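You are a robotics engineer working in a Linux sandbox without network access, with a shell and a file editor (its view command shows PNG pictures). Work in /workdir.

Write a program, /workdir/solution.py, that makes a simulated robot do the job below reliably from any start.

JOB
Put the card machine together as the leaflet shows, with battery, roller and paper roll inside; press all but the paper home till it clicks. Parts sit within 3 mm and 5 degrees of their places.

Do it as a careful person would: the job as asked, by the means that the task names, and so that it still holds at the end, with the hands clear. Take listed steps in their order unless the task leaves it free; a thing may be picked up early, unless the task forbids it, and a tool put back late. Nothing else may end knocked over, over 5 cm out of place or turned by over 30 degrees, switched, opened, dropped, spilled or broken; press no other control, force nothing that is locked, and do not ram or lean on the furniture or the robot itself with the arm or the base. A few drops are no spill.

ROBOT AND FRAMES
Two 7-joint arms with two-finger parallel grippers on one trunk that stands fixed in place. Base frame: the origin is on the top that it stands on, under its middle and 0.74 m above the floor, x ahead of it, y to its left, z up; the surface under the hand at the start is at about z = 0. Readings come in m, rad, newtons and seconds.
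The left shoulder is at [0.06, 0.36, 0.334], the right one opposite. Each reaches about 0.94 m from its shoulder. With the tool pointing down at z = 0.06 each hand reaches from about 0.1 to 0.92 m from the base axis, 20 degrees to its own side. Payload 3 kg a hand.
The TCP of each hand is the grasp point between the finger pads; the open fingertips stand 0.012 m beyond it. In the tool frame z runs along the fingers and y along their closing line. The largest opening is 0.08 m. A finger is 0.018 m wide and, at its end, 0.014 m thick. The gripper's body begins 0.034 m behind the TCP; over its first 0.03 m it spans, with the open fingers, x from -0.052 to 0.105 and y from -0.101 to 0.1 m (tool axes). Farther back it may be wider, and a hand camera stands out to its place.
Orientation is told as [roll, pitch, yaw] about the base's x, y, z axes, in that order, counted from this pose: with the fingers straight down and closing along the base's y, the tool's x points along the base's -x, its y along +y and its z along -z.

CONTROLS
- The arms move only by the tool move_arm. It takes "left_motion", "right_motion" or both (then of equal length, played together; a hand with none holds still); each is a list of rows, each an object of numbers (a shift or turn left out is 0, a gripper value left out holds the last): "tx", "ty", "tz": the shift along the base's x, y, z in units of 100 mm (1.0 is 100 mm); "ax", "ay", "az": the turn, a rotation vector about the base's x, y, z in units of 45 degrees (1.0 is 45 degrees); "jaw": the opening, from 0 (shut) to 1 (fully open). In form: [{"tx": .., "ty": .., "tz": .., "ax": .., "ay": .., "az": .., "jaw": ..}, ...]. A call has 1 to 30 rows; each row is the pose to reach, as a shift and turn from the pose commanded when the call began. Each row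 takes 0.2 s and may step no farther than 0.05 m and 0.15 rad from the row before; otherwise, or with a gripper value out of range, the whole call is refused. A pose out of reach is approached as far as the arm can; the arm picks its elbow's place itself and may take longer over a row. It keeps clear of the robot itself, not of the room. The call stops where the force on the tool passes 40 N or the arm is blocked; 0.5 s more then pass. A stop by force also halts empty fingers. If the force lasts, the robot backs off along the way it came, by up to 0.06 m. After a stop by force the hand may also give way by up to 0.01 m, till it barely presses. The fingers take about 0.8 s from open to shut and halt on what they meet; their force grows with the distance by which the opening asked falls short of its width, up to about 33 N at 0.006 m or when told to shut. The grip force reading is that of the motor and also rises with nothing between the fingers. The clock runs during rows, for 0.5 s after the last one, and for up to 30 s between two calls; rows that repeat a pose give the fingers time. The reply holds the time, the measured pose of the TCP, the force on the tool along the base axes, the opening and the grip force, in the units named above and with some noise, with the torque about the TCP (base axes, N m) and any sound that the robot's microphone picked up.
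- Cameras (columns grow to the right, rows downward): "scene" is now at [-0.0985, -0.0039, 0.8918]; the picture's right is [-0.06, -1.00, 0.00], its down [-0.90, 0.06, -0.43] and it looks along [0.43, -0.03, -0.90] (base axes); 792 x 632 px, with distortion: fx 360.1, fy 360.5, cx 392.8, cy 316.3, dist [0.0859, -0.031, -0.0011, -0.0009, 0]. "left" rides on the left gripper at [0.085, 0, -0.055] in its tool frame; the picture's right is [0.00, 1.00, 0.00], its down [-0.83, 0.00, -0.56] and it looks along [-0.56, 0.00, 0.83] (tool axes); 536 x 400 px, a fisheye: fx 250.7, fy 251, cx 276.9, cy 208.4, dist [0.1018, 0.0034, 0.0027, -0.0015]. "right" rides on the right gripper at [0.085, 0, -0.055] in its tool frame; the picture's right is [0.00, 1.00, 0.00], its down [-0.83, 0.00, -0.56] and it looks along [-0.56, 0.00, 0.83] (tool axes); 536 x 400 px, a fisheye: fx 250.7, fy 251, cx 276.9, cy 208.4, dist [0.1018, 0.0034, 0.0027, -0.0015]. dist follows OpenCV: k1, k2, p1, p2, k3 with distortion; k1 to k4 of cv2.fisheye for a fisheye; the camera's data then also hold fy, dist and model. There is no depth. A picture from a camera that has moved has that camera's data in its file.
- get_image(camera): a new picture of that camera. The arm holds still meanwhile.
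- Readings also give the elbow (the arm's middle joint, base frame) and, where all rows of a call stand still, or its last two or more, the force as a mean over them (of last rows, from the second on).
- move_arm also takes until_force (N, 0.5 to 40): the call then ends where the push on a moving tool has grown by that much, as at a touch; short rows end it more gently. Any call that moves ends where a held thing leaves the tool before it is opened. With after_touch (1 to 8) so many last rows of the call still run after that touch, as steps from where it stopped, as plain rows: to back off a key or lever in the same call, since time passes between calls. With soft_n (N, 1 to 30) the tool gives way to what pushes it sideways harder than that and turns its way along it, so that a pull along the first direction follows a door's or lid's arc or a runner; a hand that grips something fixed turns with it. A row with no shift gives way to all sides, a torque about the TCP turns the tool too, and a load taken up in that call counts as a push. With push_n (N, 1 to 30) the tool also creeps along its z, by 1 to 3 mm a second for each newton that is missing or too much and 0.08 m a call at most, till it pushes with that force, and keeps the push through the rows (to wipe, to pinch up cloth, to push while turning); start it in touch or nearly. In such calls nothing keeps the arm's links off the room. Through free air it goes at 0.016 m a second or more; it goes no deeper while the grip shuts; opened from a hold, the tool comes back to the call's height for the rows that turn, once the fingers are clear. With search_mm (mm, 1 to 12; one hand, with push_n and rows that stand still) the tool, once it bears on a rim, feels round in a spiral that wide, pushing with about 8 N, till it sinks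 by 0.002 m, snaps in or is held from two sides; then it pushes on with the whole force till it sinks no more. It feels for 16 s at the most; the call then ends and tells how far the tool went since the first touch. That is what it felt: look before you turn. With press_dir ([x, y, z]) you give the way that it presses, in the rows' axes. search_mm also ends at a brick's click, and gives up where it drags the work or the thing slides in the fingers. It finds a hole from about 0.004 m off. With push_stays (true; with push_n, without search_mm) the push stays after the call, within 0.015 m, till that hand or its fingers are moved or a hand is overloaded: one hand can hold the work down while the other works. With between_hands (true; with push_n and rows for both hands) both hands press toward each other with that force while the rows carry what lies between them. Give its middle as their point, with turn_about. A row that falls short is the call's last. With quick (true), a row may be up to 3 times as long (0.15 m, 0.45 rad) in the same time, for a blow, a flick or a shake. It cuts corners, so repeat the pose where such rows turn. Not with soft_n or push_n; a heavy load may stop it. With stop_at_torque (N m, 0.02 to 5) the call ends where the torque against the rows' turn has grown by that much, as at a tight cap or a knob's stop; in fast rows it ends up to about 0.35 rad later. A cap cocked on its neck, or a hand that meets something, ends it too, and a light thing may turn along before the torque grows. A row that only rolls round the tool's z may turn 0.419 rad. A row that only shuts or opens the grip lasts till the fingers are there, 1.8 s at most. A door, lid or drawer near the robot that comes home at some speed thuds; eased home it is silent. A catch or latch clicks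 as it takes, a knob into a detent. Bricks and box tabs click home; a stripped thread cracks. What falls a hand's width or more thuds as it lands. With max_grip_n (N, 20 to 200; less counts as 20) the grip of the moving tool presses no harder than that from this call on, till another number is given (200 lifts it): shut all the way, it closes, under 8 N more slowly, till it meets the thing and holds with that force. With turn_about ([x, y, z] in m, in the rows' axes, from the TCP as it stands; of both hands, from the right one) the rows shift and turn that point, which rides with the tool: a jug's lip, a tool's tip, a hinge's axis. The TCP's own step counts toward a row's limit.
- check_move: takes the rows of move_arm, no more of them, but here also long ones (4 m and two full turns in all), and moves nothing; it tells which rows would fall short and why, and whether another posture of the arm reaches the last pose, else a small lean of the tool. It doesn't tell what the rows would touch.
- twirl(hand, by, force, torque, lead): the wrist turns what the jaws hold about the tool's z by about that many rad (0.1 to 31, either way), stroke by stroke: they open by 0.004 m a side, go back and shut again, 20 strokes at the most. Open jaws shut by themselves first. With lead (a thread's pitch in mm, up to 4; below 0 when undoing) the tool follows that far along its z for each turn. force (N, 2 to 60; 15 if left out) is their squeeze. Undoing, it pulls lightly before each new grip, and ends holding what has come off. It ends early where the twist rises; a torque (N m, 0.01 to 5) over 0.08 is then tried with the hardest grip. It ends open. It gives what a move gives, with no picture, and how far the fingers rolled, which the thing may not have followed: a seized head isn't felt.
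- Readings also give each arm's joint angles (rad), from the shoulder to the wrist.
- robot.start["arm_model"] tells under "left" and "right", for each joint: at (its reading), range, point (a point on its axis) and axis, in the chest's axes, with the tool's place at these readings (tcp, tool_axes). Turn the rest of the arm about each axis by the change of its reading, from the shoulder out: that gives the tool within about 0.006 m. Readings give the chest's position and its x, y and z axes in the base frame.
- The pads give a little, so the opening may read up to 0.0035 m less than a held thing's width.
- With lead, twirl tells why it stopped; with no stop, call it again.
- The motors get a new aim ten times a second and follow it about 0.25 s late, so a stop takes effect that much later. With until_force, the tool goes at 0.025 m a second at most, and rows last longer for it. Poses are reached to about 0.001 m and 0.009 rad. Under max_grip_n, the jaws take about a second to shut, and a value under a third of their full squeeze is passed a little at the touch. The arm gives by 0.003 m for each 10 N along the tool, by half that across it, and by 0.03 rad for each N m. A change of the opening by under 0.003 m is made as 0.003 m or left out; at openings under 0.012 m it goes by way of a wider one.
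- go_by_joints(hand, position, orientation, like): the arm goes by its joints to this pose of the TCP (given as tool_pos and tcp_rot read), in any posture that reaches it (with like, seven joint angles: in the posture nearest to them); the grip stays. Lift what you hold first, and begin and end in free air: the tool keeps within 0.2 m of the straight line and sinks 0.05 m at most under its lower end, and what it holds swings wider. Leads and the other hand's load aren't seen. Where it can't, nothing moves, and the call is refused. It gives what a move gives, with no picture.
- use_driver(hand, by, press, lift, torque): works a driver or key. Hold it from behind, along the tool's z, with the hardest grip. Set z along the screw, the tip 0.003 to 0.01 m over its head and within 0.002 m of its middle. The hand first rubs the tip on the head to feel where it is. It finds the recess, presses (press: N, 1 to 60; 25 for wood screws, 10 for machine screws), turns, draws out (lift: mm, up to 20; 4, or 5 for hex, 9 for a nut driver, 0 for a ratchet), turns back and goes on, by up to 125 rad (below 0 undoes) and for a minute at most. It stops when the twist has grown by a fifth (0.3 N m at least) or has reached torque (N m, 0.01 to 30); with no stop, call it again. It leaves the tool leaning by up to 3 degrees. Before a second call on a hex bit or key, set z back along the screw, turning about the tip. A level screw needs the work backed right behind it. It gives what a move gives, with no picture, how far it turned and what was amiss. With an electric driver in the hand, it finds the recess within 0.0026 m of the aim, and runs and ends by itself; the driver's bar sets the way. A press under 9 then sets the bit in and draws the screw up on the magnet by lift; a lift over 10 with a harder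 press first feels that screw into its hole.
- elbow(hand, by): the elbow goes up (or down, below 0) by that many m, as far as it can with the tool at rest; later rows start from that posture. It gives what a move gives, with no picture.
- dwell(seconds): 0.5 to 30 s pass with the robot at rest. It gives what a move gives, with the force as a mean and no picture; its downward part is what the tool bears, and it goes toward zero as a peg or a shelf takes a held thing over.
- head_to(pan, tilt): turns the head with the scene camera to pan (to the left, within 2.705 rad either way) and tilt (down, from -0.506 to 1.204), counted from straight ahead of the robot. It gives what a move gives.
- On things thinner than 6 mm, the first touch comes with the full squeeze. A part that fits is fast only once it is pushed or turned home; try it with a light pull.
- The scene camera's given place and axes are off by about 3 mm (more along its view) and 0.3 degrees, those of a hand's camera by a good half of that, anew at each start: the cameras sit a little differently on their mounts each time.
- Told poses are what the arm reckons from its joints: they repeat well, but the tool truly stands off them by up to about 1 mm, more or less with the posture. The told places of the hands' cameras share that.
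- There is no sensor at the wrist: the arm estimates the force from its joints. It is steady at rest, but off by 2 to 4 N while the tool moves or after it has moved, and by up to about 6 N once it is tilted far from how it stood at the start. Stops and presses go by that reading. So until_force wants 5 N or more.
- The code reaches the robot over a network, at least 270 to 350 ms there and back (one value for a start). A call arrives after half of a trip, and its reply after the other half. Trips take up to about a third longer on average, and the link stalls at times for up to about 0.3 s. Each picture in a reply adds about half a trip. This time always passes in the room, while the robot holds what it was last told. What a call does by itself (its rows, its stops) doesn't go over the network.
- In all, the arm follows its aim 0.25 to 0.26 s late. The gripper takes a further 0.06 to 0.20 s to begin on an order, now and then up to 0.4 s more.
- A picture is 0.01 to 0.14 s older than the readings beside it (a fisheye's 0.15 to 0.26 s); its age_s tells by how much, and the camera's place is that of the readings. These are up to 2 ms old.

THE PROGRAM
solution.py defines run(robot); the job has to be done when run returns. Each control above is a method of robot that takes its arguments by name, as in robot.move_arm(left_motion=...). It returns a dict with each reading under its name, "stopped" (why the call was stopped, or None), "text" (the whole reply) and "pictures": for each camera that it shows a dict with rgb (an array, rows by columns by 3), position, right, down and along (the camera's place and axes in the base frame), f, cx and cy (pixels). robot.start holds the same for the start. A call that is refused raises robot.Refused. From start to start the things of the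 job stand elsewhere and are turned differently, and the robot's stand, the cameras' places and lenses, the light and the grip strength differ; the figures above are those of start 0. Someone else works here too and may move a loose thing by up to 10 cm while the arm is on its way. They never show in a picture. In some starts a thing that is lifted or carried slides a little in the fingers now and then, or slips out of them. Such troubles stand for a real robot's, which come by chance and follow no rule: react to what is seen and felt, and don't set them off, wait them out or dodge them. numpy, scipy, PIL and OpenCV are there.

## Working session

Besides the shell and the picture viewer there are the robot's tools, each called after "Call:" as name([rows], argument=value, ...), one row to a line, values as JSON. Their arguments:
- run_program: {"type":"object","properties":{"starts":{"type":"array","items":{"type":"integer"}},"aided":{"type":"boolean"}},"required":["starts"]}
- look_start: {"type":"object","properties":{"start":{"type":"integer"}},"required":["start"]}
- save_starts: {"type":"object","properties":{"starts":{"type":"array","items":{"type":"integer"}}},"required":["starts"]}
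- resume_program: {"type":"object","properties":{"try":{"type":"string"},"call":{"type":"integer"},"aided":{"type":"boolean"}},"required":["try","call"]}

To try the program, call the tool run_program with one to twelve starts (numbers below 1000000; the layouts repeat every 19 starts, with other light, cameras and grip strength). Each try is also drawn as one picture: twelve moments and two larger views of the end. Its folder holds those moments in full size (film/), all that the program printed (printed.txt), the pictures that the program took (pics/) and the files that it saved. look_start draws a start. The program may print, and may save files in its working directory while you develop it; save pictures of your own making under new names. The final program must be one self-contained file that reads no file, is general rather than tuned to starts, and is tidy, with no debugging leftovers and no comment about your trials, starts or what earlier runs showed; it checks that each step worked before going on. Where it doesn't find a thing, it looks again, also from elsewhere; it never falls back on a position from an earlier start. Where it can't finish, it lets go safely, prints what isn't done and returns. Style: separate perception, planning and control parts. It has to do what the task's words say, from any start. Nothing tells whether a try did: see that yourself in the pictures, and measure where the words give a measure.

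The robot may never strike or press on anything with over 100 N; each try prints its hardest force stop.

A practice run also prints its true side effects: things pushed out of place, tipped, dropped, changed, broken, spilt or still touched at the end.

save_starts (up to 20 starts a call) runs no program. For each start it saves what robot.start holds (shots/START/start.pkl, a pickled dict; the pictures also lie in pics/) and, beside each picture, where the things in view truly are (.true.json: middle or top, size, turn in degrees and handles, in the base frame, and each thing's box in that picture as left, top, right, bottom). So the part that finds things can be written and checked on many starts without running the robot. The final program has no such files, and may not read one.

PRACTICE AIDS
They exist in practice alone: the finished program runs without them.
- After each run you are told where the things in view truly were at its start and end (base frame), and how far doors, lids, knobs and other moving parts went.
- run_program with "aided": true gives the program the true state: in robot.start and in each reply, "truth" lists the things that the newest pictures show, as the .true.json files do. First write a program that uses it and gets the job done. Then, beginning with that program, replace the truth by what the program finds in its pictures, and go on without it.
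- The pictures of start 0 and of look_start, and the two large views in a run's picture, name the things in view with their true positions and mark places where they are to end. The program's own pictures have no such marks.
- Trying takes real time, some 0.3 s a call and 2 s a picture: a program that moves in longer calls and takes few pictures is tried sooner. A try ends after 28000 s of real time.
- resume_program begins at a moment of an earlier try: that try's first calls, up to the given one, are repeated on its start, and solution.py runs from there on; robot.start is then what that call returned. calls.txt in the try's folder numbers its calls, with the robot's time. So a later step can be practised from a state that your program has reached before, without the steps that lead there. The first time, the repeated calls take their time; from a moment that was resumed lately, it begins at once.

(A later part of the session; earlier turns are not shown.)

```bash
cd /workdir && cat src/c_find.py src/d_plan.py
```

```text
# How far a first guess may be off: shifts along, then turns about, the thing's own axes.
ON_TABLE = (0.01, 0.01, 0.0002, 0.002, 0.002, 0.15)
FIRST_SIGHT = (0.008, 0.008, 0.005, 0.006, 0.006, 0.03)
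IN_NEST = (0.005, 0.005, 0.002, 0.006, 0.006, 0.03)
IN_FINGERS = (0.005, 0.002, 0.003, 0.005, 0.1, 0.02)
IN_SEAT = (0.003, 0.003, 0.002, 0.05, 0.05, 0.05)
ANYHOW = (0.02, 0.02, 0.02, 0.4, 0.4, 0.4)

FOUND = 0.2             # least merit of a thing that was searched for
BORNE_OUT = 0.5         # least merit of a fit
BOLDEST_FIRST = [COVER, KEYPAD, SCREEN, BATTERY, SHIELD, PAPER, ROLLER]


@dataclass
class World:
    """What has been seen so far."""
    machine: np.ndarray = None
    rest: np.ndarray = None
    leaflet: np.ndarray = None
    loose: dict = field(default_factory=dict)       # part: pose
    seated: list = field(default_factory=list)
    assembly: list = field(default_factory=MACHINE.copy)

    def seat(self, part):
        self.loose.pop(part, None)
        self.seated.append(part)
        self.assembly += [Solid((solid.corners + part.seat) / MM, solid.colour, solid.traced and not part.round)
                          for solid in part.shape]

    def drop(self, part, pose):
        """Expect a part on the table below the pose from which it fell."""
        self.loose[part] = shifted(levelled(pose), part.size[2] / 2 * Z)

    def shift(self, error):
        self.rest, self.leaflet = (pose if pose is None else error @ pose for pose in (self.rest, self.leaflet))
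        self.loose = {part: error @ pose for part, pose in self.loose.items()}

    def seat_pose(self, part, height=0.0):
        return self.machine @ make_pose(part.seat + height * Z)

    def backdrop(self):
        return [(LEAFLET_ROOM, self.leaflet)] if self.leaflet is not None else []

    def fixtures(self):
        return [thing for thing in ((self.assembly, self.machine), (REST, self.rest)) if thing[1] is not None]

    def seated_parts(self):
        return [(part.shape, self.seat_pose(part)) for part in self.seated]

    def scene(self, without=None):
        others = [(part.shape, pose) for part, pose in self.loose.items() if part is not without]
        return self.backdrop() + self.fixtures() + others


def heading(pose):
    return np.arctan2(pose[1, 0], pose[0, 0])


def headings(place, degrees):
    return [make_pose(place, np.radians(yaw) * Z) for yaw in degrees]


def right_way_round(view, shape, match, scene):
    """A match, or the same turned by half a turn if the fine markings on the thing clearly say so."""
    turned = fit([view], shape, match.pose @ make_pose(turn=np.pi * Z), scene, ON_TABLE, (3, 2))
    again = fit([view], shape, turned.pose @ make_pose(turn=np.pi * Z), scene, ON_TABLE, (3, 2))
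    match = max(match, again, key=lambda match: match.votes)
    return turned if turned.votes > 1.25 * match.votes + 10 else match


def find_flat(finder, shape, poses, reach, scene=()):
    """The best of some rough poses on the table, refined."""
    view, rough = finder.view, finder.best(shape, poses, reach)
    if rough.merit < FOUND / 2:
        return Match(rough.pose, 0.0)
    fine = fit([view], shape, rough.pose, [*scene], ON_TABLE, (8, 4, 2) if view.fisheye else (3, 2))
    if view.fisheye and fine.merit > FOUND:
        fine = right_way_round(view, shape, fine, [*scene])
    return Match(fine.pose, rough.merit * fine.merit)


def find_leaflet(view, world):
    finder = Finder(view, [], [], 3)
    for spot in finder.spots(WHITE, 0.03, 0.25, 1):
        rough = finder.best(LEAFLET, headings(spot * [1, 1, 0] - 0.06 * X, range(-32, 33, 4)), 0.12)
        turned = [rough.pose @ pose for pose in headings((0, 0, 0), range(-4, 5, 2))]
        match = find_flat(finder, LEAFLET, turned, 0.03)
        if match.merit > FOUND / 3:         # most of it shows beyond the bench, where nothing counts
            world.leaflet = match.pose


def find_fixtures(view, world):
    """Find the machine by its green board, and the grey rest near it."""
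    finder = Finder(view, world.backdrop(), [], 1)
    machine = best_of(find_flat(finder, MACHINE, headings(spot * [1, 1, 0], range(0, 360, 10)), 0.02)
                      for spot in finder.spots(GREEN, 0.02, 0.05, 2))
    if machine.merit < 2 * FOUND:
        return
    world.machine = machine.pose
    finder.explain(MACHINE, machine.pose)
    rest = best_of(find_flat(finder, REST, [make_pose(spot * [1, 1, 0], machine.pose[:3, :3])], 0.03)
                   for spot in finder.spots(GREY, 0.003, 0.09, 2))
    if rest.merit > FOUND:
        world.rest = rest.pose


def find_parts(view, world, wanted=PARTS):
    """Note where the loose parts in this view lie.  Gives the merit of each one found.

    What is known of a part that is not wanted gives way only to a clear sighting close to it.
    """
    finder = Finder(view, world.backdrop(), world.fixtures(), 2 if view.fisheye else 1)
    merits, found = {}, []
    for part in (part for part in BOLDEST_FIRST if part not in world.seated):
        matches = []
        for spot in finder.spots(part.shape[0].colour, part.size[2] / 2, np.sqrt(part.size[0] * part.size[1]), 4):
            if view.fisheye and np.linalg.norm(spot - view.eye) > 1.7 * view.eye[2]:
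                continue
            poses = headings(spot, range(0, 180 if part.round else 360, 15))
            match = find_flat(finder, part.shape, poses, 0.03, world.backdrop() + found)
            if part in world.loose and distance(match.pose, world.loose[part]) > 0.13:
                match.merit /= 2
            matches.append(match)
        match = best_of(matches)
        if match.merit > FOUND:
            finder.explain(part.shape, match.pose)
            found.append((part.shape, match.pose))
            if part in wanted or match.merit > BORNE_OUT:
                merits[part], world.loose[part] = match.merit, match.pose
    return merits


def freedom_of(part, freedom):
    """A round part's turn about its own axis does not show."""
    return np.array(freedom) * [1, 1, 1, 1, 0.001 if part.round else 1, 1]


def fit_perched(views, part, rough, scene):
    """The pose of a part that may lie on something, from views at different places."""
    sight = rough[:3, 3] - views[0].eye
    leans = [0 * X, 0.25 * X, -0.25 * X] + ([] if part.round else [0.25 * Y, -0.25 * Y])
    freedom = freedom_of(part, ANYHOW)
    match = best_of(fit(views, part.shape, shifted(rough, sight * rise / sight[2]) @ make_pose(turn=lean),
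                        [], freedom, (10, 5, 3))
                    for rise in np.arange(0, 0.045, 0.01) for lean in leans)
    return fit(views, part.shape, match.pose, scene, freedom, (3, 2))


def fit_held(view, part, guess, scene):
    """The pose of the part between the fingers, in which it may have slid or swung."""
    freedom = freedom_of(part, IN_FINGERS)
    match = fit([view], part.shape, guess, scene, freedom / 4, (3, 2, 2))
    if match.merit > 0.85:
        return match
    swings = [0] if part.round else [0, -0.2, 0.2, -0.45, 0.45]
    slid = best_of(fit([view], part.shape, guess @ make_pose(mm(x, 0, z), swing * Y), scene, freedom, (8, 4, 2))
                   for x in (0, -6, 6) for z in (0, -6) for swing in swings)
    slid = fit([view], part.shape, slid.pose, scene, freedom, (3, 2))
    return slid if slid.merit > match.merit + 0.08 else match


def fit_seated(view, part, seat, world):
    """The pose of a part that should lie in its seat."""
    neighbours = [(other.shape, seat @ make_pose(other.seat - part.seat)) for other in world.seated]
    return fit([view], part.shape, seat, neighbours, freedom_of(part, IN_SEAT))


def is_near(part, seat, pose, shift, turn):
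    twist = Rotation.from_matrix((inverse(seat) @ pose)[:3, :3]).as_rotvec() * [1, not part.round, 1]
    return distance(seat, pose) < shift and np.linalg.norm(twist) < turn


def mean_pose(poses):
    poses = np.array(poses)
    return make_pose(poses[:, :3, 3].mean(axis=0), Rotation.from_matrix(poses[:, :3, :3]).mean().as_matrix())


def levelled(pose):
    return make_pose(pose[:3, 3] * [1, 1, 0], heading(pose) * Z)


def calibrate(cameras, sightings):
    """The machine's true pose and a hand camera's correction, from sightings half a turn apart."""
    machine = levelled(mean_pose(sightings))
    return machine, mean_pose([inverse(camera) @ machine @ inverse(seen) @ camera
                               for camera, seen in zip(cameras, sightings)])


# ============================================================================
# Planning
# ============================================================================

FULLY_OPEN = 0.08
ROOMY = 0.012           # clearance beyond which more is worth nothing
HOVER = 0.075           # how far from a grasp the hand stops to look
QUARTER_TURNS = Rotation.create_group("O").as_matrix().round()


def surface(xs, ys, zs, spacing):
    """Points on the faces of a box that is given in millimetres."""
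    axes = [np.linspace(low, high, int(np.ceil((high - low) / spacing)) + 1) for low, high in (xs, ys, zs)]
    points = np.stack(np.meshgrid(*axes), axis=-1).reshape(-1, 3)
    return points[((points == points.min(axis=0)) | (points == points.max(axis=0))).any(axis=1)] * MM


FINGER_POINTS = np.vstack([surface((-9, 9), (0, 14.5), (-7, 12.2), 5), surface((-10, 10), (8, 21), (-21, -11), 7),
                           surface((-10, 10), (10, 27), (-34, -20), 7)])
HAND_POINTS = np.vstack([surface((-31, 31), (-104, 104), (-108, -33), 14),
                         surface((-55, 109), (-24, 24), (-120, -44), 14)]
                        + [post(0, 0, 85 if z > -180 else 62, (z, z - 15), WHITE).corners
                           for z in range(-120, -290, -30)])


def outside(part):
    return surface(*np.outer(part.size / MM, [-0.5, 0.5]), 8)


def hand_points(opening):
    finger = FINGER_POINTS + opening / 2 * Y
    return np.vstack([finger, finger * [1, -1, 1], HAND_POINTS])


class Obstacles:
    """Everything but the table that the hand has to stay clear of."""

    def __init__(self, scene):
        self.things = []
        for shape, pose in scene + [([solid], np.eye(4)) for solid in STAND]:
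            corners = transform(pose, np.vstack([solid.corners for solid in shape]))
            self.things.append((shape, inverse(pose), corners.min(axis=0) - ROOMY, corners.max(axis=0) + ROOMY))

    def clearance(self, points, stances):
        """The least distance of some points of the tool from the obstacles, at most ROOMY."""
        points = np.vstack([transform(tool_pose(stance), points) for stance in stances])
        lowest, highest, least = points.min(axis=0), points.max(axis=0), ROOMY
        for shape, into, low, high in self.things:
            if (highest > low).all() and (lowest < high).all():
                near = transform(into, points[((points > low) & (points < high)).all(axis=1)])
                least = min(solid.gap(near).min(initial=least) for solid in shape)
        return least


def raised(stance, by):
    return stance + [0, 0, by, 0, 0, 0]


def backed_off(stance, by):
    return stance - [*(by * tool_pose(stance)[:3, 2]), 0, 0, 0]


class Reach:
    """Where one arm can hold its tool, roughly, and the ways between such stances."""

    def __init__(self, model):
        self.shoulder = np.array(model["point"][0][:2])
        self.outward = np.sign(self.shoulder[1])
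        self.wrist_sense = np.sign(model["axis"][6][2])
        self.wrist_range = np.sort(self.wrist_sense * np.array(model["range"][6]))
        self.parked = np.array([*self.shoulder + (0.24, 0.31 * self.outward), 0.36, 0, 0, 0.9 * self.outward])

    def polar(self, point):
        x, y = point[:2] - self.shoulder
        return np.array([np.hypot(x, y), np.arctan2(y, x)])

    def strain(self, stance):
        """0 for an easy stance, 1 at the edge of what the arm can do."""
        radius, azimuth = self.polar(backed_off(stance, 0.21))
        twist, (low, high) = stance[5] - azimuth, self.wrist_range
        return max(0, (0.34 - radius) / 0.09, (radius - 0.72) / 0.15,
                   (low + 0.4 - twist) / 0.3, (twist - high + 0.4) / 0.3)

    def windings(self, stance):
        """The same tool pose with each yaw that the wrist allows."""
        options = (stance + [0, 0, 0, 0, 0, turn] for turn in (0, -2 * np.pi, 2 * np.pi))
        return [option for option in options if self.strain(option) < 1]

    def between(self, start, goal, shift, turn):
        """Steps up to the goal: straight over a short way, else swinging round the shoulder."""
        shares = np.linspace(0, 1, 201)[:, None]
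        path = start + shares * (goal - start)
        if np.linalg.norm((goal - start)[:2]) > 0.1:
            radius, azimuth = (self.polar(start) + shares * (self.polar(goal) - self.polar(start))).T
            path[:, :2] = self.shoulder + (radius * [np.cos(azimuth), np.sin(azimuth)]).T
        speed = np.linalg.norm(np.diff(path[:, :3], axis=0), axis=1).max() * 200
        count = int(max(speed / shift, np.abs(goal - start)[3:].sum() / turn)) + 1
        return list(np.transpose([np.interp(np.arange(1, count + 1) / count, shares[:, 0], row) for row in path.T]))

    def along(self, start, route, shift, turn):
        return [step for a, b in zip([start] + route, route) for step in self.between(a, b, shift, turn)]

    def routes(self, start, goal):
        """Ways to the goal, the plainest first."""
        yield [goal]
        level = max(start[2], goal[2])
        for height in (level, level + 0.025, level + 0.05, max(level, 0.2), 0.36):
            up, over = raised(start, height - start[2]), raised(goal, height - goal[2])
            hub = [0.3, 0.04 * self.outward, height, 0, 0]
            yield [up, over, goal]
            yield [up, np.array(hub + [(start[5] + goal[5]) / 2]), over, goal]
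            yield [up, np.array(hub + [start[5]]), np.array(hub + [goal[5]]), over, goal]

    def route(self, start, goal, obstacles, points):
        """The plainest way that keeps these points of the tool clear, or None."""
        needed = min(0.8 * ROOMY, obstacles.clearance(points, [start, goal]) - 0.001)
        for route in self.routes(start, goal):
            steps = self.along(start, route, 0.015, 0.12)
            if (max(map(self.strain, steps)) < max(1.1, self.strain(start) + 0.1)
                    and all(obstacles.clearance(points, [step]) >= needed for step in steps)):
                return route
        return None


@dataclass
class Hold:
    """How a part sits in a hand."""
    part: Part
    pose: np.ndarray        # in the tool frame
    width: float

    def points(self):
        return np.vstack([hand_points(self.width), transform(self.pose, outside(self.part))])

    def level_pitch(self):
        """The pitch of the tool that brings a face of the part down, the bottom if it can."""
        across = self.pose[:3, np.abs(self.pose[1, :3]).argmin()]
        if self.part.round:
            if abs(self.pose[1, 1]) > 0.7:
                return 0.0
            across = self.pose[:3, 1]
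        pitches = wrap(np.arange(4) * np.pi / 2 - np.arctan2(across[0], across[2]))
        return max(pitches[np.abs(pitches) < 0.85], key=self.uprightness)

    def uprightness(self, pitch):
        """1 if the part lies as in the machine at this pitch of the tool, 0 on its side, -1 on its back."""
        up = (tool_pose([0, 0, 0, 0, pitch, 0]) @ self.pose)[2, :3]
        return 1 - abs(up[1]) if self.part.round else up[2]

    def ready(self):
        """Whether the part can go into the machine as it is held."""
        part, pitch = self.part, self.level_pitch()
        tool = tool_pose([0, 0, 0, 0, pitch, 0])
        middle = transform(tool, self.pose[:3, 3])
        fingertips = part.seat[2] + part.let_go + transform(tool, FINGER_POINTS)[:, 2].min() - middle[2]
        return (abs(self.pose[1, 1]) > 0.95 and abs(pitch) < 0.3 and self.uprightness(pitch) > 0.9
                and abs(middle[0]) < max(0.005, part.size[0] / 4) and fingertips > part.floor)

    def stance_for(self, target, near_yaw):
        """The stance that brings a part held by its sides to a level target pose."""
        if self.part.round:
            yaw = heading(target) + np.pi * np.round((near_yaw - heading(target)) / np.pi)
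            angles = [0, 0, yaw + np.arctan(self.pose[0, 1] / -self.pose[1, 1])]
        else:
            angles = [0, *stance_of(target @ inverse(self.pose), near_yaw)[4:]]
        return np.array([*target[:3, 3] - transform(tool_pose([0, 0, 0, *angles]), self.pose[:3, 3]), *angles])


@dataclass
class Grasp:
    stance: np.ndarray
    opening: float
    hold: Hold
    cost: float

    @property
    def hover(self):
        return backed_off(self.stance, HOVER)

    def cost_for(self, reach, start, seat):
        """The cost with the effort of an arm that comes from a stance and goes on to a seat."""
        way = self.hover - start
        cramp = max(0, 0.44 - reach.polar(seat)[0])         # a folded arm feels forces badly
        return self.cost + 2 * reach.strain(self.stance) + 2 * np.linalg.norm(way[:3]) + 0.2 * abs(way[5]) + 15 * cramp


def pinches(part, pose):
    """Ways to close the fingers on a part: stance, width, and how far each is from the ideal."""
    if part.round and abs(pose[2, 1]) < 0.7:
        sideways = unit(np.cross(pose[:3, 1], Z))
        pose = make_pose(pose[:3, 3], np.transpose([sideways, pose[:3, 1], np.cross(sideways, pose[:3, 1])]))
    for turn in QUARTER_TURNS:
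        frame = pose @ make_pose(turn=turn)
        if frame[2, 2] < 0.7 or (part.open_sided and not turn[1, 1]):
            continue
        length, width, height = np.abs(part.size @ turn)
        pinch = part.pinch @ turn if turn[2, 2] == 1 else (height / 2 - 0.004) * Z
        shortest_bite = 0.003 if part.round else 0.005
        most_rise = min(height / 2 + 0.012 - shortest_bite - pinch[2], 0.009)
        farthest = max(0.006, length / 3)
        for pitch, slide, rise in itertools.product((0, -0.26, 0.26, -0.52, 0.52, -0.78, 0.78),
                                                    (0, -0.5, 0.5, -1, 1), (0, 0.5, 1)):
            tool = frame @ tool_pose([*pinch + slide * farthest * X + rise * most_rise * Z, 0, pitch, 0])
            short = 0.0018 - transform(tool, hand_points(width + 0.01))[:, 2].min()
            if short <= (1 - rise) * most_rise:
                yield raised(stance_of(tool, 0), max(short, 0)), width, 4 * abs(pitch) + abs(slide) + 2 * rise


def grasps(part, pose, obstacles):
    """The grasps that have room, the best first."""
    found = []
    for stance, width, cost in sorted(pinches(part, pose), key=lambda pinch: pinch[2]):
        for play in (0.009, 0.005, 0.003):
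            opening = min(width + 2 * play, FULLY_OPEN)
            way_in = [backed_off(stance, by) for by in (0, 0.02, 0.045, HOVER)]
            room = obstacles.clearance(hand_points(opening), way_in)
            if room > play - 0.002 or room < -0.007:
                break
        if room > 0.0007:
            hold = Hold(part, inverse(tool_pose(stance)) @ pose, width)
            cost += 0.004 / room + 4 * (not hold.ready()) + 20 * (1 - hold.uprightness(hold.level_pitch()))
            found.append(Grasp(stance, opening, hold, cost))
    return sorted(found, key=lambda grasp: grasp.cost)


def set_downs(hold, reach, start, obstacles):
    """Stances that lay the held part on a free spot, from where it is easy to take; the nearest first."""
    pitch, half = hold.level_pitch(), np.hypot(*hold.part.size[:2]) / 2 / MM + 25
    corners = np.vstack([solid.corners for solid in hold.part.shape])
    around = surface((-half, half), (-half, half), (-60, 0), 10)
    spots = sorted(itertools.product(np.arange(0.18, 0.47, 0.02), np.arange(-0.34, 0.35, 0.02)),
                   key=lambda spot: np.linalg.norm(spot - start[:2]))
    for spot in (spot for spot in spots if obstacles.clearance(around, [[*spot, 0.002, 0, 0, 0]]) > 0.004):
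        for yaw in start[5] + np.array([0, -0.6, 0.6, -1.2, 1.2, -2, 2]):
            held = tool_pose([0, 0, 0, 0, pitch, yaw]) @ hold.pose
            stance = np.array([*spot - held[:2, 3], -transform(held, corners)[:, 2].min(), 0, pitch, yaw])
            lowest = transform(tool_pose(stance), hand_points(hold.width))[:, 2].min()
            stance = raised(stance, max(0.001 - lowest, 0))
            if reach.strain(stance) < 0.7 and obstacles.clearance(hold.points(), [stance]) >= ROOMY:
                yield stance
                break


def touches(part, pose, obstacles):
    """Whether a part that seems to lie at this pose is in touch with anything but the table."""
    return obstacles.clearance(transform(tool_pose(np.zeros(6)), outside(part)), [stance_of(pose @ tool_pose(np.zeros(6)), 0)]) < 0.001


def side_steps(stance, obstacles):
    """Clear stances a little aside, for a second look."""
    for step in mm((-60, 0, 0), (0, 55, 0), (0, -55, 0), (50, 0, -20)):
        aside = np.array([*transform(tool_pose(stance), step), *stance[3:]])
        aside[2] = max(aside[2], stance[2])
        if obstacles.clearance(hand_points(FULLY_OPEN), [aside]) >= ROOMY:
            yield aside


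def vantages(place, reach, start, obstacles):
    """Stances from which a hand's camera sees a place well, the handiest first."""
    stances = [np.array([place[0] - back * np.cos(yaw), place[1] - back * np.sin(yaw), 0.15, 0, 0, yaw])
               for yaw in np.radians(np.arange(-270, 271, 30)) for back in (-0.02, 0.04)]
    stances.sort(key=lambda stance: 4 * reach.strain(stance) + abs(stance[5] - start[5]))
    return (stance for stance in stances
            if reach.strain(stance) < 0.9 and obstacles.clearance(HAND_POINTS, [stance]) >= ROOMY)
```

```bash
cd /workdir && cat src/e_job.py; cat src/z_dev.py
```

```text
# ============================================================================
# Control
# ============================================================================

TRAVEL, CARRY, CREEP = 0.04, 0.028, 0.004        # length of a row
TURN = 0.13                                      # turn of a row
TOUCHES = (9, 13, 20)                            # newtons that count as a touch, tried in turn
PRESSES = (14, 22, 30)                           # newtons to press a part home, tried in turn


class Setback(Exception):
    """A step did not work out: the hands have to come clear and look again."""


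class Arm:
    """One arm with its gripper and camera."""

    def __init__(self, robot, side, on_slip):
        self.robot, self.side, self.on_slip = robot, side, on_slip
        self.model = robot.start["arm_model"][side]
        self.reach = Reach(self.model)
        self.correction = np.eye(4)         # of its camera's told pose
        self.hold = None
        self.clicked = False
        self.note(robot.start)

    def note(self, reply):
        position, angles, self.joints, self.gap = (
            reply[f"{self.side}_{name}"] for name in ("tool_pos", "tcp_rot", "joint angles", "finger_gap"))
        wound = self.reach.polar(position)[1] + self.reach.wrist_sense * self.joints[6]
        self.stance = stance_of(tool_pose([*position, *angles]), wound)
        self.clicked |= any(sound in str(reply.get("heard")) for sound in ("snap", "click"))

    @property
    def tool(self):
        return tool_pose(self.stance)

    def is_at(self, stance, shift=0.003, turn=0.03):
        error = np.abs(self.stance - stance)
        return np.linalg.norm(error[:3]) < shift and error[3:].max() < turn

    def points(self):
        return self.hold.points() if self.hold else hand_points(FULLY_OPEN)

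    def limbs(self):
        return limbs(self.model, self.joints, self.robot.start["chest position"]), np.eye(4)

    def view(self):
        picture = self.robot.get_image(camera=self.side)["pictures"][self.side]
        return View(picture, self.correction, gripper(self.tool, self.gap))

    def motion(self, origin, steps, opening=None):
        """The rows that lead from a stance through others."""
        rows, turn = [], np.zeros(3)
        for step in steps:
            short = Rotation.from_matrix(tool_pose(step)[:3, :3] @ tool_pose(origin)[:3, :3].T).as_rotvec()
            long = short - 2 * np.pi * unit(short)
            turn = short if np.linalg.norm(short - turn) <= np.linalg.norm(long - turn) else long
            values = [*(step - origin)[:3] / 0.1, *turn / (np.pi / 4)]
            values += [] if opening is None else [min(opening / FULLY_OPEN, 1)]
            rows.append(dict(zip(("tx", "ty", "tz", "ax", "ay", "az", "jaw"), map(float, values))))
        return {f"{self.side}_motion": rows}

    def can_follow(self, route):
        steps = self.reach.along(self.stance, route, 0.15, 0.8)
        try:
            return "fall short" not in self.robot.check_move(**self.motion(self.stance, steps))["text"]
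        except self.robot.Refused:
            return False

    def send(self, origin, steps, opening=None, **options):
        """One call of the robot.  Gives whether it was stopped."""
        try:
            reply = self.robot.move_arm(**self.motion(origin, steps, opening), **options)
        except self.robot.Refused as refusal:
            raise Setback(f"a move was refused ({refusal})") from refusal
        self.note(reply)
        if self.hold and (self.gap < self.hold.width - 0.005 or "left the" in str(reply["stopped"])):
            self.on_slip(self.hold.part, self.tool @ self.hold.pose)
            self.hold = None
            raise Setback("it slipped out of the fingers")
        return bool(reply["stopped"])

    def follow(self, route, pace, opening=None, **options):
        """Go through some stances and settle.  Gives whether something stopped the hand."""
        origin, steps = self.stance, self.reach.along(self.stance, route, pace, TURN)
        while steps:
            batch, steps = steps[:22], steps[22:]
            if self.send(origin, batch if steps else batch + 2 * batch[-1:], opening, **options):
                return True
            origin = batch[-1]
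        return False

    def move(self, *route, opening=None):
        """Go through free air."""
        for stances in (route, route[-1:]):
            if self.follow([*stances], CARRY if self.hold else TRAVEL, opening):
                raise Setback("the arm was stopped on its way")
            if self.is_at(route[-1]):
                return
            if not self.is_at(route[-1], 0.03, 0.3):
                break
        raise Setback("the arm fell short")

    def feel(self, *route):
        """Creep on till a touch.  The force reading is rough, so a touch on the way counts only if it recurs."""
        for force in TOUCHES:
            before = self.stance
            if not self.follow([*route], CREEP, until_force=force) or self.is_at(route[-1]):
                return
            if force > TOUCHES[0] and self.is_at(before, 0.002):
                return
            route = route[-1:]

    def press_home(self):
        """Press harder and harder till a click."""
        for force in PRESSES:
            if not self.clicked:
                self.send(self.stance, 6 * [self.stance], push_n=force)

    def set_opening(self, opening):
        self.hold = None
        self.send(self.stance, [self.stance], opening)


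# ============================================================================
# The job
# ============================================================================

TRIES = 8               # for each part


class Job:
    def __init__(self, robot):
        self.robot = robot
        self.world = World()
        self.arms = [Arm(robot, side, self.world.drop) for side in ("left", "right")]
        self.head_error = np.eye(4)         # takes what the scene camera shows to where it is

    # Looking ------------------------------------------------------------

    def survey(self, picture=None):
        """Look over the bench with the scene camera."""
        picture = picture or self.robot.get_image(camera="scene")["pictures"]["scene"]
        camera = told_pose(picture)
        view = View(picture, inverse(camera) @ self.head_error @ camera, [arm.limbs() for arm in self.arms])
        find_leaflet(view, self.world)
        if self.world.machine is None:
            find_fixtures(view, self.world)
        find_parts(view, self.world)

    def find_machine(self):
        pan, tilt = self.robot.start["head pan, tilt"]
        self.survey(self.robot.start["pictures"]["scene"])
        self.come_clear()
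        for turn in (0, 0.4, -0.4):
            if self.world.machine is None:
                self.robot.head_to(pan=pan + turn, tilt=tilt)
                self.survey()
        return self.world.machine is not None

    def calibrate(self, arm):
        """Look at the machine from two sides, to place it and the hand's camera exactly."""
        world, cameras, sightings = self.world, [], []
        for yaw in (0, -np.pi * arm.reach.outward):
            self.travel(arm, [np.array([*world.machine[:2, 3], 0.115, 0, 0, yaw])])
            view = arm.view()
            match = best_of(fit([view], MACHINE, shifted(world.machine, x * X), [], FIRST_SIGHT, (14, 8, 4, 2, 2))
                            for x in (0, -0.01, 0.01))
            if match.merit < BORNE_OUT:
                raise Setback("the machine was not recognised from close by")
            cameras.append(view.pose)
            sightings.append(fit([view], MACHINE, match.pose, [], FIRST_SIGHT, (2, 2)).pose)
        machine, arm.correction = calibrate(cameras, sightings)
        error = make_pose(machine[:3, 3] - world.machine[:3, 3])
        self.head_error = error @ self.head_error
        world.shift(error)
        world.machine = machine

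    def search(self, part):
        """Look for a part with the hands' cameras: by the machine, by the mast, then all over the bench."""
        places = [self.world.machine[:2, 3], (0.12, 0)]
        places += itertools.product((0.3, 0.46, 0.15), (-0.18, 0.18, 0, -0.4, 0.4))
        for place in places:
            arm = min(self.arms, key=lambda arm: abs(arm.reach.polar(place)[0] - 0.5))
            self.come_clear(but=arm)
            try:
                self.travel(arm, vantages(place, arm.reach, arm.stance, Obstacles(self.world.scene())))
            except Setback:
                continue
            if part in find_parts(arm.view(), self.world, [part]):
                return
        raise Setback("it is nowhere to be seen")

    def inspect(self, arm, part):
        """Measure a loose part from above; from two places, if it may be resting on something."""
        world, view = self.world, arm.view()
        if part not in find_parts(view, world, [part]):
            del world.loose[part]
            raise Setback("it is not where it was")
        pose, scene = world.loose[part], world.scene(part)
        if not touches(part, pose, Obstacles(scene)) and fit([view], part.shape, pose, scene, ON_TABLE, (2,)).merit > 0.7:
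            return
        self.travel(arm, side_steps(arm.stance, Obstacles(world.scene())))
        match = fit_perched([view, arm.view()], part, pose, scene)
        if match.merit > BORNE_OUT:
            world.loose[part] = match.pose

    def look_at_hold(self, arm):
        """Measure how the part sits in the fingers.  Gives the view and how well it showed that."""
        view = arm.view()
        match = fit_held(view, arm.hold.part, arm.tool @ arm.hold.pose, self.world.seated_parts())
        if match.merit > BORNE_OUT:
            arm.hold.pose = inverse(arm.tool) @ match.pose
        return view, match.merit

    def seat_in(self, view, part, pose):
        """The part's seat as this view shows it, with the part itself at a pose."""
        world = self.world
        others = [(other.shape, place) for other, place in world.loose.items() if other is not part]
        match = fit([view], world.assembly, world.machine, [(part.shape, pose)] + others, IN_NEST)
        return (match.pose if match.merit > BORNE_OUT else world.machine) @ make_pose(part.seat)

    def look_at_seat(self, arm, part):
        """The seat and the pose of a part that was let go in it, or None if it is not there."""
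        view = arm.view()
        seat = self.seat_in(view, part, self.world.seat_pose(part))
        match = fit_seated(view, part, seat, self.world)
        return (seat, match.pose) if match.merit > BORNE_OUT / 2 else None

    # Moving -------------------------------------------------------------

    def way_to(self, arm, goal, then=()):
        """A clear route to a stance that the arm can follow, and go on from; or None."""
        obstacles = Obstacles(self.world.scene(arm.hold and arm.hold.part))
        route = arm.reach.route(arm.stance, goal, obstacles, arm.points())
        return route if route and arm.can_follow([*route, *then]) else None

    def travel(self, arm, goals):
        """Go to the first of these stances that can be reached."""
        for goal in itertools.islice(goals, 8):
            route = self.way_to(arm, goal)
            if route:
                return arm.move(*route, opening=None if arm.hold else FULLY_OPEN)
        raise Setback("there is no clear way")

    def come_clear(self, but=None):
        """Lay down whatever is held and park the arms."""
        for arm in self.arms:
            parked = arm.reach.parked
            for attempt in range(3):
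                if arm is but or arm.is_at(parked, 0.02, 0.1):
                    break
                try:
                    arm.move(backed_off(arm.stance, np.clip(0.11 - arm.stance[2], 0.01, HOVER)))
                    if arm.hold:
                        self.set_down(arm, anywhere=attempt > 0)
                    route = arm.reach.route(arm.stance, parked, Obstacles(self.world.scene()), arm.points())
                    arm.move(*route or [raised(arm.stance, parked[2] - arm.stance[2]), parked], opening=FULLY_OPEN)
                except Setback as setback:
                    print(f"Parking the {arm.side} arm: {setback}.")

    # Handling -----------------------------------------------------------

    def choose_grasp(self, part):
        """The best arm and grasp for a part, and the route to where it looks before gripping."""
        options = [(arm, replace(grasp, stance=stance))
                   for grasp in grasps(part, self.world.loose[part], Obstacles(self.world.scene(part)))
                   for arm in self.arms for stance in arm.reach.windings(grasp.stance)]
        seat = self.world.seat_pose(part)[:3, 3]
        options.sort(key=lambda option: option[1].cost_for(option[0].reach, option[0].stance, seat))
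        refused = []
        for arm, grasp in options:
            if sum(other is arm and np.allclose(angles, grasp.stance[3:], atol=0.1) for other, angles in refused) > 2:
                continue
            self.come_clear(but=arm)
            route = self.way_to(arm, grasp.hover, [grasp.stance])
            if route:
                return arm, grasp, route
            refused.append((arm, grasp.stance[3:]))
        raise Setback("no hand can get at it")

    def pick_up(self, part):
        """Take a part and lift it.  Gives the arm that holds it."""
        if part not in self.world.loose:
            self.search(part)
        looked = None
        for _ in range(5):
            arm, grasp, route = self.choose_grasp(part)
            if arm is looked and arm.is_at(grasp.hover, 0.09, 0.6):
                break
            arm.move(*route, opening=FULLY_OPEN)
            self.inspect(arm, part)
            looked = arm
        else:
            raise Setback("it does not stay in one place")
        arm.move(*route, opening=grasp.opening)
        arm.feel(grasp.stance)
        if not arm.is_at(grasp.stance):
            raise Setback("the fingers met something on their way down")
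        arm.set_opening(0)
        if not -0.004 < arm.gap - grasp.hold.width < 0.002:
            arm.set_opening(grasp.opening)
            raise Setback("the fingers did not close on it squarely")
        arm.hold = grasp.hold
        arm.move(backed_off(arm.stance, 0.045))
        if self.look_at_hold(arm)[1] < BORNE_OUT:
            raise Setback("it does not sit in the fingers as it should")
        return arm

    def let_go(self, arm, rise):
        arm.set_opening(arm.gap + 0.008)
        arm.move(backed_off(arm.stance, rise))

    def set_down(self, arm, anywhere=False):
        """Lay the held part on a free spot, or at a pinch right below the hand."""
        hold, above = arm.hold, 0.03
        if anywhere:
            arm.feel(raised(arm.stance, 0.014 - arm.stance[2]))
        else:
            spots = set_downs(hold, arm.reach, arm.stance, Obstacles(self.world.scene(hold.part)))
            self.travel(arm, (raised(stance, above) for stance in spots))
            arm.feel(raised(arm.stance, -above))
        self.world.loose[hold.part] = arm.tool @ hold.pose
        self.let_go(arm, HOVER)

    def line_up(self, arm, aside):
        """Bring the held part to just above its seat.  Gives the seat as last seen."""
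        hold, part = arm.hold, arm.hold.part
        for look in range(5):
            view, _ = self.look_at_hold(arm)
            if not hold.ready():
                raise Setback("it has slid too far in the fingers")
            seat = shifted(self.seat_in(view, part, arm.tool @ hold.pose), aside)
            goal = hold.stance_for(shifted(seat, (part.entry + 0.003) * Z), arm.stance[5])
            error = np.abs(goal - arm.stance)
            if look and np.hypot(*error[:2]) < 0.0003 + 0.0002 * look and error[4] < 0.03 and error[5] < 0.012:
                return seat
            arm.feel(raised(goal, 0.006), goal)     # always arriving from above keeps the joints' friction alike
        raise Setback("it could not be lined up with its seat")

    def insert(self, arm):
        """Carry the held part to the machine, lower it into its seat and let it go."""
        hold, part = arm.hold, arm.hold.part
        over = self.world.seat_pose(part, max(part.entry + 0.014, 0.028))
        goals = [stance for yaw in (0, np.pi) for stance in arm.reach.windings(hold.stance_for(over, yaw))]
        self.travel(arm, sorted(goals, key=lambda goal: abs(goal[5] - arm.stance[5])))
        arm.clicked = False
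        for aside in mm((0, 0, 0), (-1, 0, 0), (1, 0, 0)):
            seat = self.line_up(arm, aside)
            bottom = hold.stance_for(shifted(seat, part.let_go * Z), arm.stance[5])
            arm.feel(bottom)
            if arm.stance[2] - bottom[2] < 0.003:
                if part.let_go or not part.clicks:
                    return self.let_go(arm, 0.06)
                arm.press_home()
            if arm.clicked:
                return self.let_go(arm, 0.06)
            arm.move(raised(arm.stance, part.entry + 0.01))
        raise Setback("it would not go home")

    def finish(self, arm, part):
        """See that a part lies in its seat, and press it home with the fingertips if it has not clicked."""
        seen = self.look_at_seat(arm, part)
        if seen and part.clicks and not arm.clicked and is_near(part, *seen, 0.005, 0.12):
            top = np.array([*seen[1][:2, 3], seen[0][2, 3] + part.size[2] / 2 + 0.012, *arm.stance[3:]])
            arm.set_opening(0)
            arm.feel(raised(top, 0.025), top)
            arm.press_home()
            arm.move(raised(arm.stance, 0.06))
            arm.set_opening(FULLY_OPEN)
            seen = self.look_at_seat(arm, part)
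        if part.clicks and not arm.clicked:
            raise Setback("it has not clicked")
        if not arm.clicked and not (seen and is_near(part, *seen, 0.003, np.radians(5))):
            raise Setback("it does not lie in its place")
        self.world.seat(part)

    def install(self, part):
        """Get one part into its place.  Gives whether that worked."""
        for _ in range(TRIES):
            try:
                self.survey()
                arm = self.pick_up(part)
                if arm.hold.ready():
                    self.insert(arm)
                    self.world.loose[part] = self.world.seat_pose(part)
                    self.finish(arm, part)
                else:
                    self.set_down(arm)
            except Setback as setback:
                print(f"The {part.name}: {setback}.")
            self.come_clear()
            if part in self.world.seated:
                return True
        return False

    def assemble(self):
        if not self.find_machine():
            print("The machine's body is nowhere to be seen.")
            return
        for arm in self.arms:
            try:
                self.calibrate(arm)
            except Setback as setback:
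                print(f"The {arm.side} camera stays as it is told: {setback}.")
            self.come_clear()
        for part in PARTS:
            if not self.install(part):
                return
            print(f"The {part.name} is in.")


def run(robot):
    job = Job(robot)
    job.assemble()
    missing = [part.name for part in PARTS if part not in job.world.seated]
    print(f"Not done: {', '.join(missing)}." if missing else "The card machine is together.")


# ---- development logging (not part of the final program) ----
import pickle, time, traceback, sys
np.set_printoptions(suppress=True, linewidth=200, precision=2)
import builtins
LOG = []
def print(*a):
    line = ' '.join(map(str, a)); LOG.append(line)
    if not line.startswith(' ') and not line.endswith('is in.'): builtins.print(line)
def six(p): return np.r_[p[:3, 3] * 1000, np.degrees(Rotation.from_matrix(p[:3, :3]).as_euler('xyz'))]
class Spy:
    def __init__(s, robot):
        s.robot, s.start, s.Refused, s.n = robot, robot.start, robot.Refused, 0
        s.log = [('start', {}, s.strip(robot.start))]; s.truth = {}
    def strip(s, rep):
        rep = dict(rep); rep['pictures'] = {c: {k: v for k, v in p.items() if k != 'rgb'} for c, p in (rep.get('pictures') or {}).items()}
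        return rep
    def __getattr__(s, name):
        def call(**kw):
            s.n += 1
            try: rep = getattr(s.robot, name)(**kw)
            except s.Refused as e:
                print(f'  #{s.n} REFUSED', name, e); s.log.append((name, kw, None)); raise
            s.log.append((name, kw, s.strip(rep)))
            for t in rep.get('truth') or []: s.truth[t['name']] = t
            h = 'left' if 'left_motion' in kw or kw.get('hand') == 'left' else 'right'
            if name == 'check_move':
                if 'short' in rep['text']: print(f'  #{s.n} check', rep['text'][:260].replace('\n', ' '))
            elif name in ('move_arm', 'go_by_joints'):
                odd = {k: v for k, v in rep.items() if k not in ('stopped', 'stops so far', 'text', 't', 'truth', 'pictures', 'chest position', 'chest axes', 'head pan, tilt') and not k.startswith(('left_', 'right_')) and 'allow' not in k}
                if rep['stopped'] or odd or 'push_n' in kw:
                    print(f'  #{s.n} t{rep["t"]}', h, {k: v for k, v in kw.items() if 'motion' not in k}, rep[h + '_tool_pos'], rep[h + '_tcp_rot'], 'F', rep[h + '_contact_force'], 'gap', rep[h + '_finger_gap'], 'TOUCH' if 'as much as was asked' in str(rep['stopped']) else str(rep['stopped'])[:170], odd or '')
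            return rep
        return call
def after(owner, name, say):
    old = getattr(owner, name) if owner else globals()[name]
    def new(*a, **k):
        r = old(*a, **k); say(r, *a); return r
    setattr(owner, name, new) if owner else globals().__setitem__(name, new)
def true(part):
    t = [t for n, t in SPY.truth.items() if n.endswith(part.name)]
    return (t[0]['centre'], (t[0]['yaw'] + 270) % 360 - 180, t[0]['tilt']) if t else ''
after(None, 'find_parts', lambda r, v, w, *a: print(f'  #{SPY.n} found', ' '.join(f'{p.name[:3] if p is not COVER else "cov"}:{m:.2f}@{w.loose[p][0,3]*1e3:.0f},{w.loose[p][1,3]*1e3:.0f},{np.degrees(heading(w.loose[p])):.0f}' for p, m in r.items())))
after(None, 'calibrate', lambda r, *a: print('  calib', six(r[0]), six(r[1])))
after(None, 'fit_perched', lambda r, v, part, *a: print(f'  #{SPY.n} perched', six(r.pose), round(r.merit, 2), true(part)))
after(None, 'fit_seated', lambda r, v, part, seat, w: print(f'  #{SPY.n} seated', six(inverse(seat) @ r.pose), round(r.merit, 2), true(part)))
after(Job, 'choose_grasp', lambda r, j, part: print(f'  #{SPY.n} grasp', part.name, r[0].side, r[1].stance * [1e3, 1e3, 1e3, 57.3, 57.3, 57.3], f'open {r[1].opening:.3f} cost {r[1].cost:.1f} legs {len(r[2])}', true(part)))
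after(Job, 'look_at_hold', lambda r, j, arm: print(f'  #{SPY.n} hold', six(tool_pose(np.zeros(6)) @ arm.hold.pose), round(r[1], 2)))
after(Job, 'seat_in', lambda r, j, v, part, pose: print(f'      rel', six(inverse(r) @ pose), 'mach', six(inverse(j.world.seat_pose(part)) @ r)))
plain_run = run
def run(robot):
    global SPY
    SPY = Spy(robot); t0 = time.process_time()
    try: plain_run(SPY)
    except Exception: print(traceback.format_exc())
    print('cpu', round(time.process_time() - t0), 'calls', SPY.n)
    open('dev.txt', 'w').write('\n'.join(LOG) + '\n')
    pickle.dump(SPY.log, open('log.pkl', 'wb'))
```

```bash
cd /workdir/dev && cat common.py ed.py show.py t_find.py pr.sh; ls; ls ../runs | tail -30; ls ../shots
```

```text
import sys,pickle,json,glob,cv2,numpy as np
sys.path.insert(0,'/workdir/dev')
import vw
def load_src(files=None):
    import types
    m=types.ModuleType('sol'); sys.modules['sol']=m
    src=''.join(open(f).read() for f in sorted(glob.glob('/workdir/src/[a-e]_*.py')))
    open('/tmp/sol_cat.py','w').write(src)
    exec(compile(src,'/tmp/sol_cat.py','exec'),m.__dict__); return m
S=load_src()
NAMES={'card machine battery':S.BATTERY,'card machine keypad':S.KEYPAD,'card machine screen':S.SCREEN,'printer roller':S.ROLLER,'thermal paper roll':S.PAPER,'printer cover':S.COVER,'privacy shield':S.SHIELD}
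def tpose(t):
    a=np.radians(t['yaw']+90); p=S.make_pose(t['centre'],a*S.Z)
    if t['name']=='leaflet': p=p@S.make_pose([-.0965,0,-t['centre'][2]])
    if t['name']=='card machine body': p[2,3]=0
    return p
def tshape(t): return {'leaflet':S.LEAFLET,'card machine body':S.MACHINE}.get(t['name']) or NAMES[t['name']].shape
def start(s):
    return pickle.load(open(f'/workdir/shots/{s}/start.pkl','rb')),json.load(open(f'/workdir/shots/{s}/pics/000_scene.true.json'))['things']
def wire(img,proj,things,k=1,col=(255,0,255)):
    for shape,pose in things:
        for s in shape:
            c=S.transform(pose,s.corners)
            if len(c)<20: c=np.concatenate([(c[:,None]*a+c[None]*(1-a)).reshape(-1,3) for a in (0,.17,.33,.5)])
            uv=proj(c); h=cv2.convexHull(((uv+.5)*k*16-8).astype(np.int32))
            cv2.polylines(img,[h],True,col,1,cv2.LINE_AA,4)
    return img
class Run:
    def __init__(s,r):
        s.dir=glob.glob(f'/workdir/runs/{r}*')[0]; s.log=pickle.load(open(s.dir+'/log.pkl','rb')); s.corr={}
        L=[l for l in open(s.dir+'/dev.txt') if l.startswith('  calib')]
        for h,l in zip(('left','right'),L):
            v=np.array(l.split('[')[2].split(']')[0].split(),float); s.corr[h]=S.make_pose(v[:3]/1e3,np.radians(v[3:]))
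    def pics(s,cam=None): return [n for n,e in enumerate(s.log) if e[0]=='get_image' and (cam is None or (e[1]['camera']=='scene')==(cam=='scene'))]
    def file(s,n):
        if n==0: return s.dir+'/pics/000_scene.png'
        F=sorted((int(f.split('/')[-1].split('_')[0]),f) for f in glob.glob(s.dir+'/pics/*.png'))
        return [f for k,f in F if k][s.pics().index(n)]
    def state(s,n): return [e[2] for e in s.log[:n+1] if e[2] and 'left_tool_pos' in e[2]][-1]
    def pic(s,n):
        c=s.log[n][1].get('camera','scene'); p=dict(s.log[n][2]['pictures'][c]); p['rgb']=np.ascontiguousarray(cv2.imread(s.file(n))[...,::-1]); return c,p
    def tool(s,n):
        c=s.log[n][1]['camera']; st=s.state(n); return S.tool_pose(np.r_[st[c+'_tool_pos'],st[c+'_tcp_rot']])
    def view(s,n):
        c,p=s.pic(n); st=s.state(n)
        if c=='scene': return S.View(p,hiding=[(S.limbs(s.log[0][2]['arm_model'][h],st[h+'_joint angles'],st['chest position']),np.eye(4)) for h in('left','right')])
        return S.View(p,s.corr.get(c,np.eye(4)),S.gripper(s.tool(n),st[c+'_finger_gap']))
    def truth(s,n):
        T={}
        for e in s.log[:n+1]:
            for t in (e[2] or {}).get('truth') or []: T[t['name']]=t
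        return T
PAL=np.array([[200,190,140],[255,255,255],[0,0,0],[120,120,130],[0,0,255],[255,220,0],[255,0,0],[0,150,0],[160,255,0],[180,220,255]],np.uint8)
np.set_printoptions(suppress=True,linewidth=200,precision=2)
def six(p): return np.r_[p[:3,3]*1000,np.degrees(S.Rotation.from_matrix(p[:3,:3]).as_euler('xyz'))]
def jac(model,q):
    pose=np.eye(4); A=[];P=[]
    for at,a,p,ax in zip(model['at'],q,np.array(model['point']),np.array(model['axis'])):
        A.append(pose[:3,:3]@ax); P.append(S.transform(pose,p)); pose=pose@S.make_pose(p,(a-at)*ax)@S.make_pose(-p)
    t=S.transform(pose,model['tcp']); A=np.array(A);P=np.array(P)
    return np.vstack([np.cross(A,t-P).T,A.T])
def world_at(R,n,loose=True):
    T=R.truth(n); w=S.World()
    if not hasattr(R,'w0'):
        R.w0=S.World(); v=R.view(0); S.find_leaflet(v,R.w0); S.find_fixtures(v,R.w0)
        L=[l for l in open(R.dir+'/dev.txt') if l.startswith('  calib')][-1]
        m=np.array(L.split('[')[1].split(']')[0].split(),float); m=S.make_pose(m[:3]/1e3,np.radians(m[3:]))
        R.w0.shift(S.make_pose(m[:3,3]-R.w0.machine[:3,3])); R.w0.machine=m
    w.machine,w.rest,w.leaflet=R.w0.machine,R.w0.rest,R.w0.leaflet
    for nm,p in NAMES.items():
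        if nm not in T: continue
        if np.linalg.norm(w.seat_pose(p)[:3,3]-T[nm]['centre'])<.009: w.seat(p)
        elif loose: w.loose[p]=tpose(T[nm])
    return w
def sub(f,a,b):
    f='/workdir/src/'+[g for g in __import__('os').listdir('/workdir/src') if g.startswith(f)][0]
    s=open(f).read(); assert s.count(a)==1,(f,s.count(a),a); open(f,'w').write(s.replace(a,b))
def between(f,a,z,b):
    f='/workdir/src/'+[g for g in __import__('os').listdir('/workdir/src') if g.startswith(f)][0]
    s=open(f).read(); assert s.count(a)==1,(f,s.count(a),a); i=s.index(a); j=s.index(z,i+1) if z else len(s); open(f,'w').write(s[:i]+b+s[j:])
from common import *
# show.py [t] RUN n n RUN n ...
ims=[]; lab=[]; full='t' in sys.argv; small='s' in sys.argv
for a in sys.argv[1:]:
    if a in 'ts': continue
    if a[0]=='0' and len(a)>1: R=Run(a); continue
    n=int(a); v=R.view(n); ims+=[R.pic(n)[1]['rgb']]; lab+=[n]
    if full: ims+=[PAL[v.likeness[:10].argmax(0)]]; lab+=['']
    if not v.fisheye: ims[-1-full:]=[cv2.resize(i[190:430,230:552],(536,400),interpolation=cv2.INTER_CUBIC) for i in ims[-1-full:]]
vw.sheet(ims,4 if full or small else 3,'../v/a.png',scale=.6 if full or small else .8,labels=lab)
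from common import *
import time
R=Run(sys.argv[1])
for n in map(int,sys.argv[2:]):
    v=R.view(n); T=R.truth(n); w=world_at(R,n,False)
    t0=time.time(); m=S.find_parts(v,w)
    print(n,round(time.time()-t0,1),end=' ')
    for nm,p in NAMES.items():
        if p in m:
            f=S.fit([v],p.shape,w.loose[p],w.scene(p),S.ON_TABLE,(2,)); g=S.fit([v],p.shape,w.loose[p]@S.make_pose(turn=np.pi*S.Z),w.scene(p),S.ON_TABLE,(3,2,))
            print(p.name[:5],round(m[p],2),six(S.inverse(tpose(T[nm]))@w.loose[p])[[0,1,5]].round(1),round(f.merit,2),f.votes,g.votes,end=' | ')
    print()
#!/bin/sh
sed -e "s/{\?'stopped in row[^}]*}//; s/stopped in row \([0-9]*\) ([a-z]* hand): the force on the tool changed.*as far along as th[a-z]*/TOUCH r\1/; s/; the commanded pose is now the measured one//; s/  */ /g" /workdir/runs/$1*/dev.txt | cut -c1-${2:-230}
ba.py
ba2.py
calls.py
colstat.py
common.py
ed.py
m0r.npy
pr.sh
show.py
t_ev.py
t_find.py
t_hand.py
t_hold.py
t_plan.py
t_scene.py
t_seat.py
t_slope.py
t_tones.py
t_top.py
vw.py
xlib.py
002_start0
003_start0
004_start0
005_start0
006_start1
007_start0
007_start18
007_start2
007_start3
007_start7
007_start8
008_start10
008_start12
008_start13
008_start14
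008_start15
008_start16
008_start17
008_start2
008_start4
008_start5
008_start6
008_start9
0
1
10
11
12
13
14
15
16
17
18
2
3
4
5
6
7
8
9
```

```bash
cd /workdir/dev && python show.py 008_start10 145 008_start14 138 008_start15 180 008_start13 110
```

```text
(no output)
```

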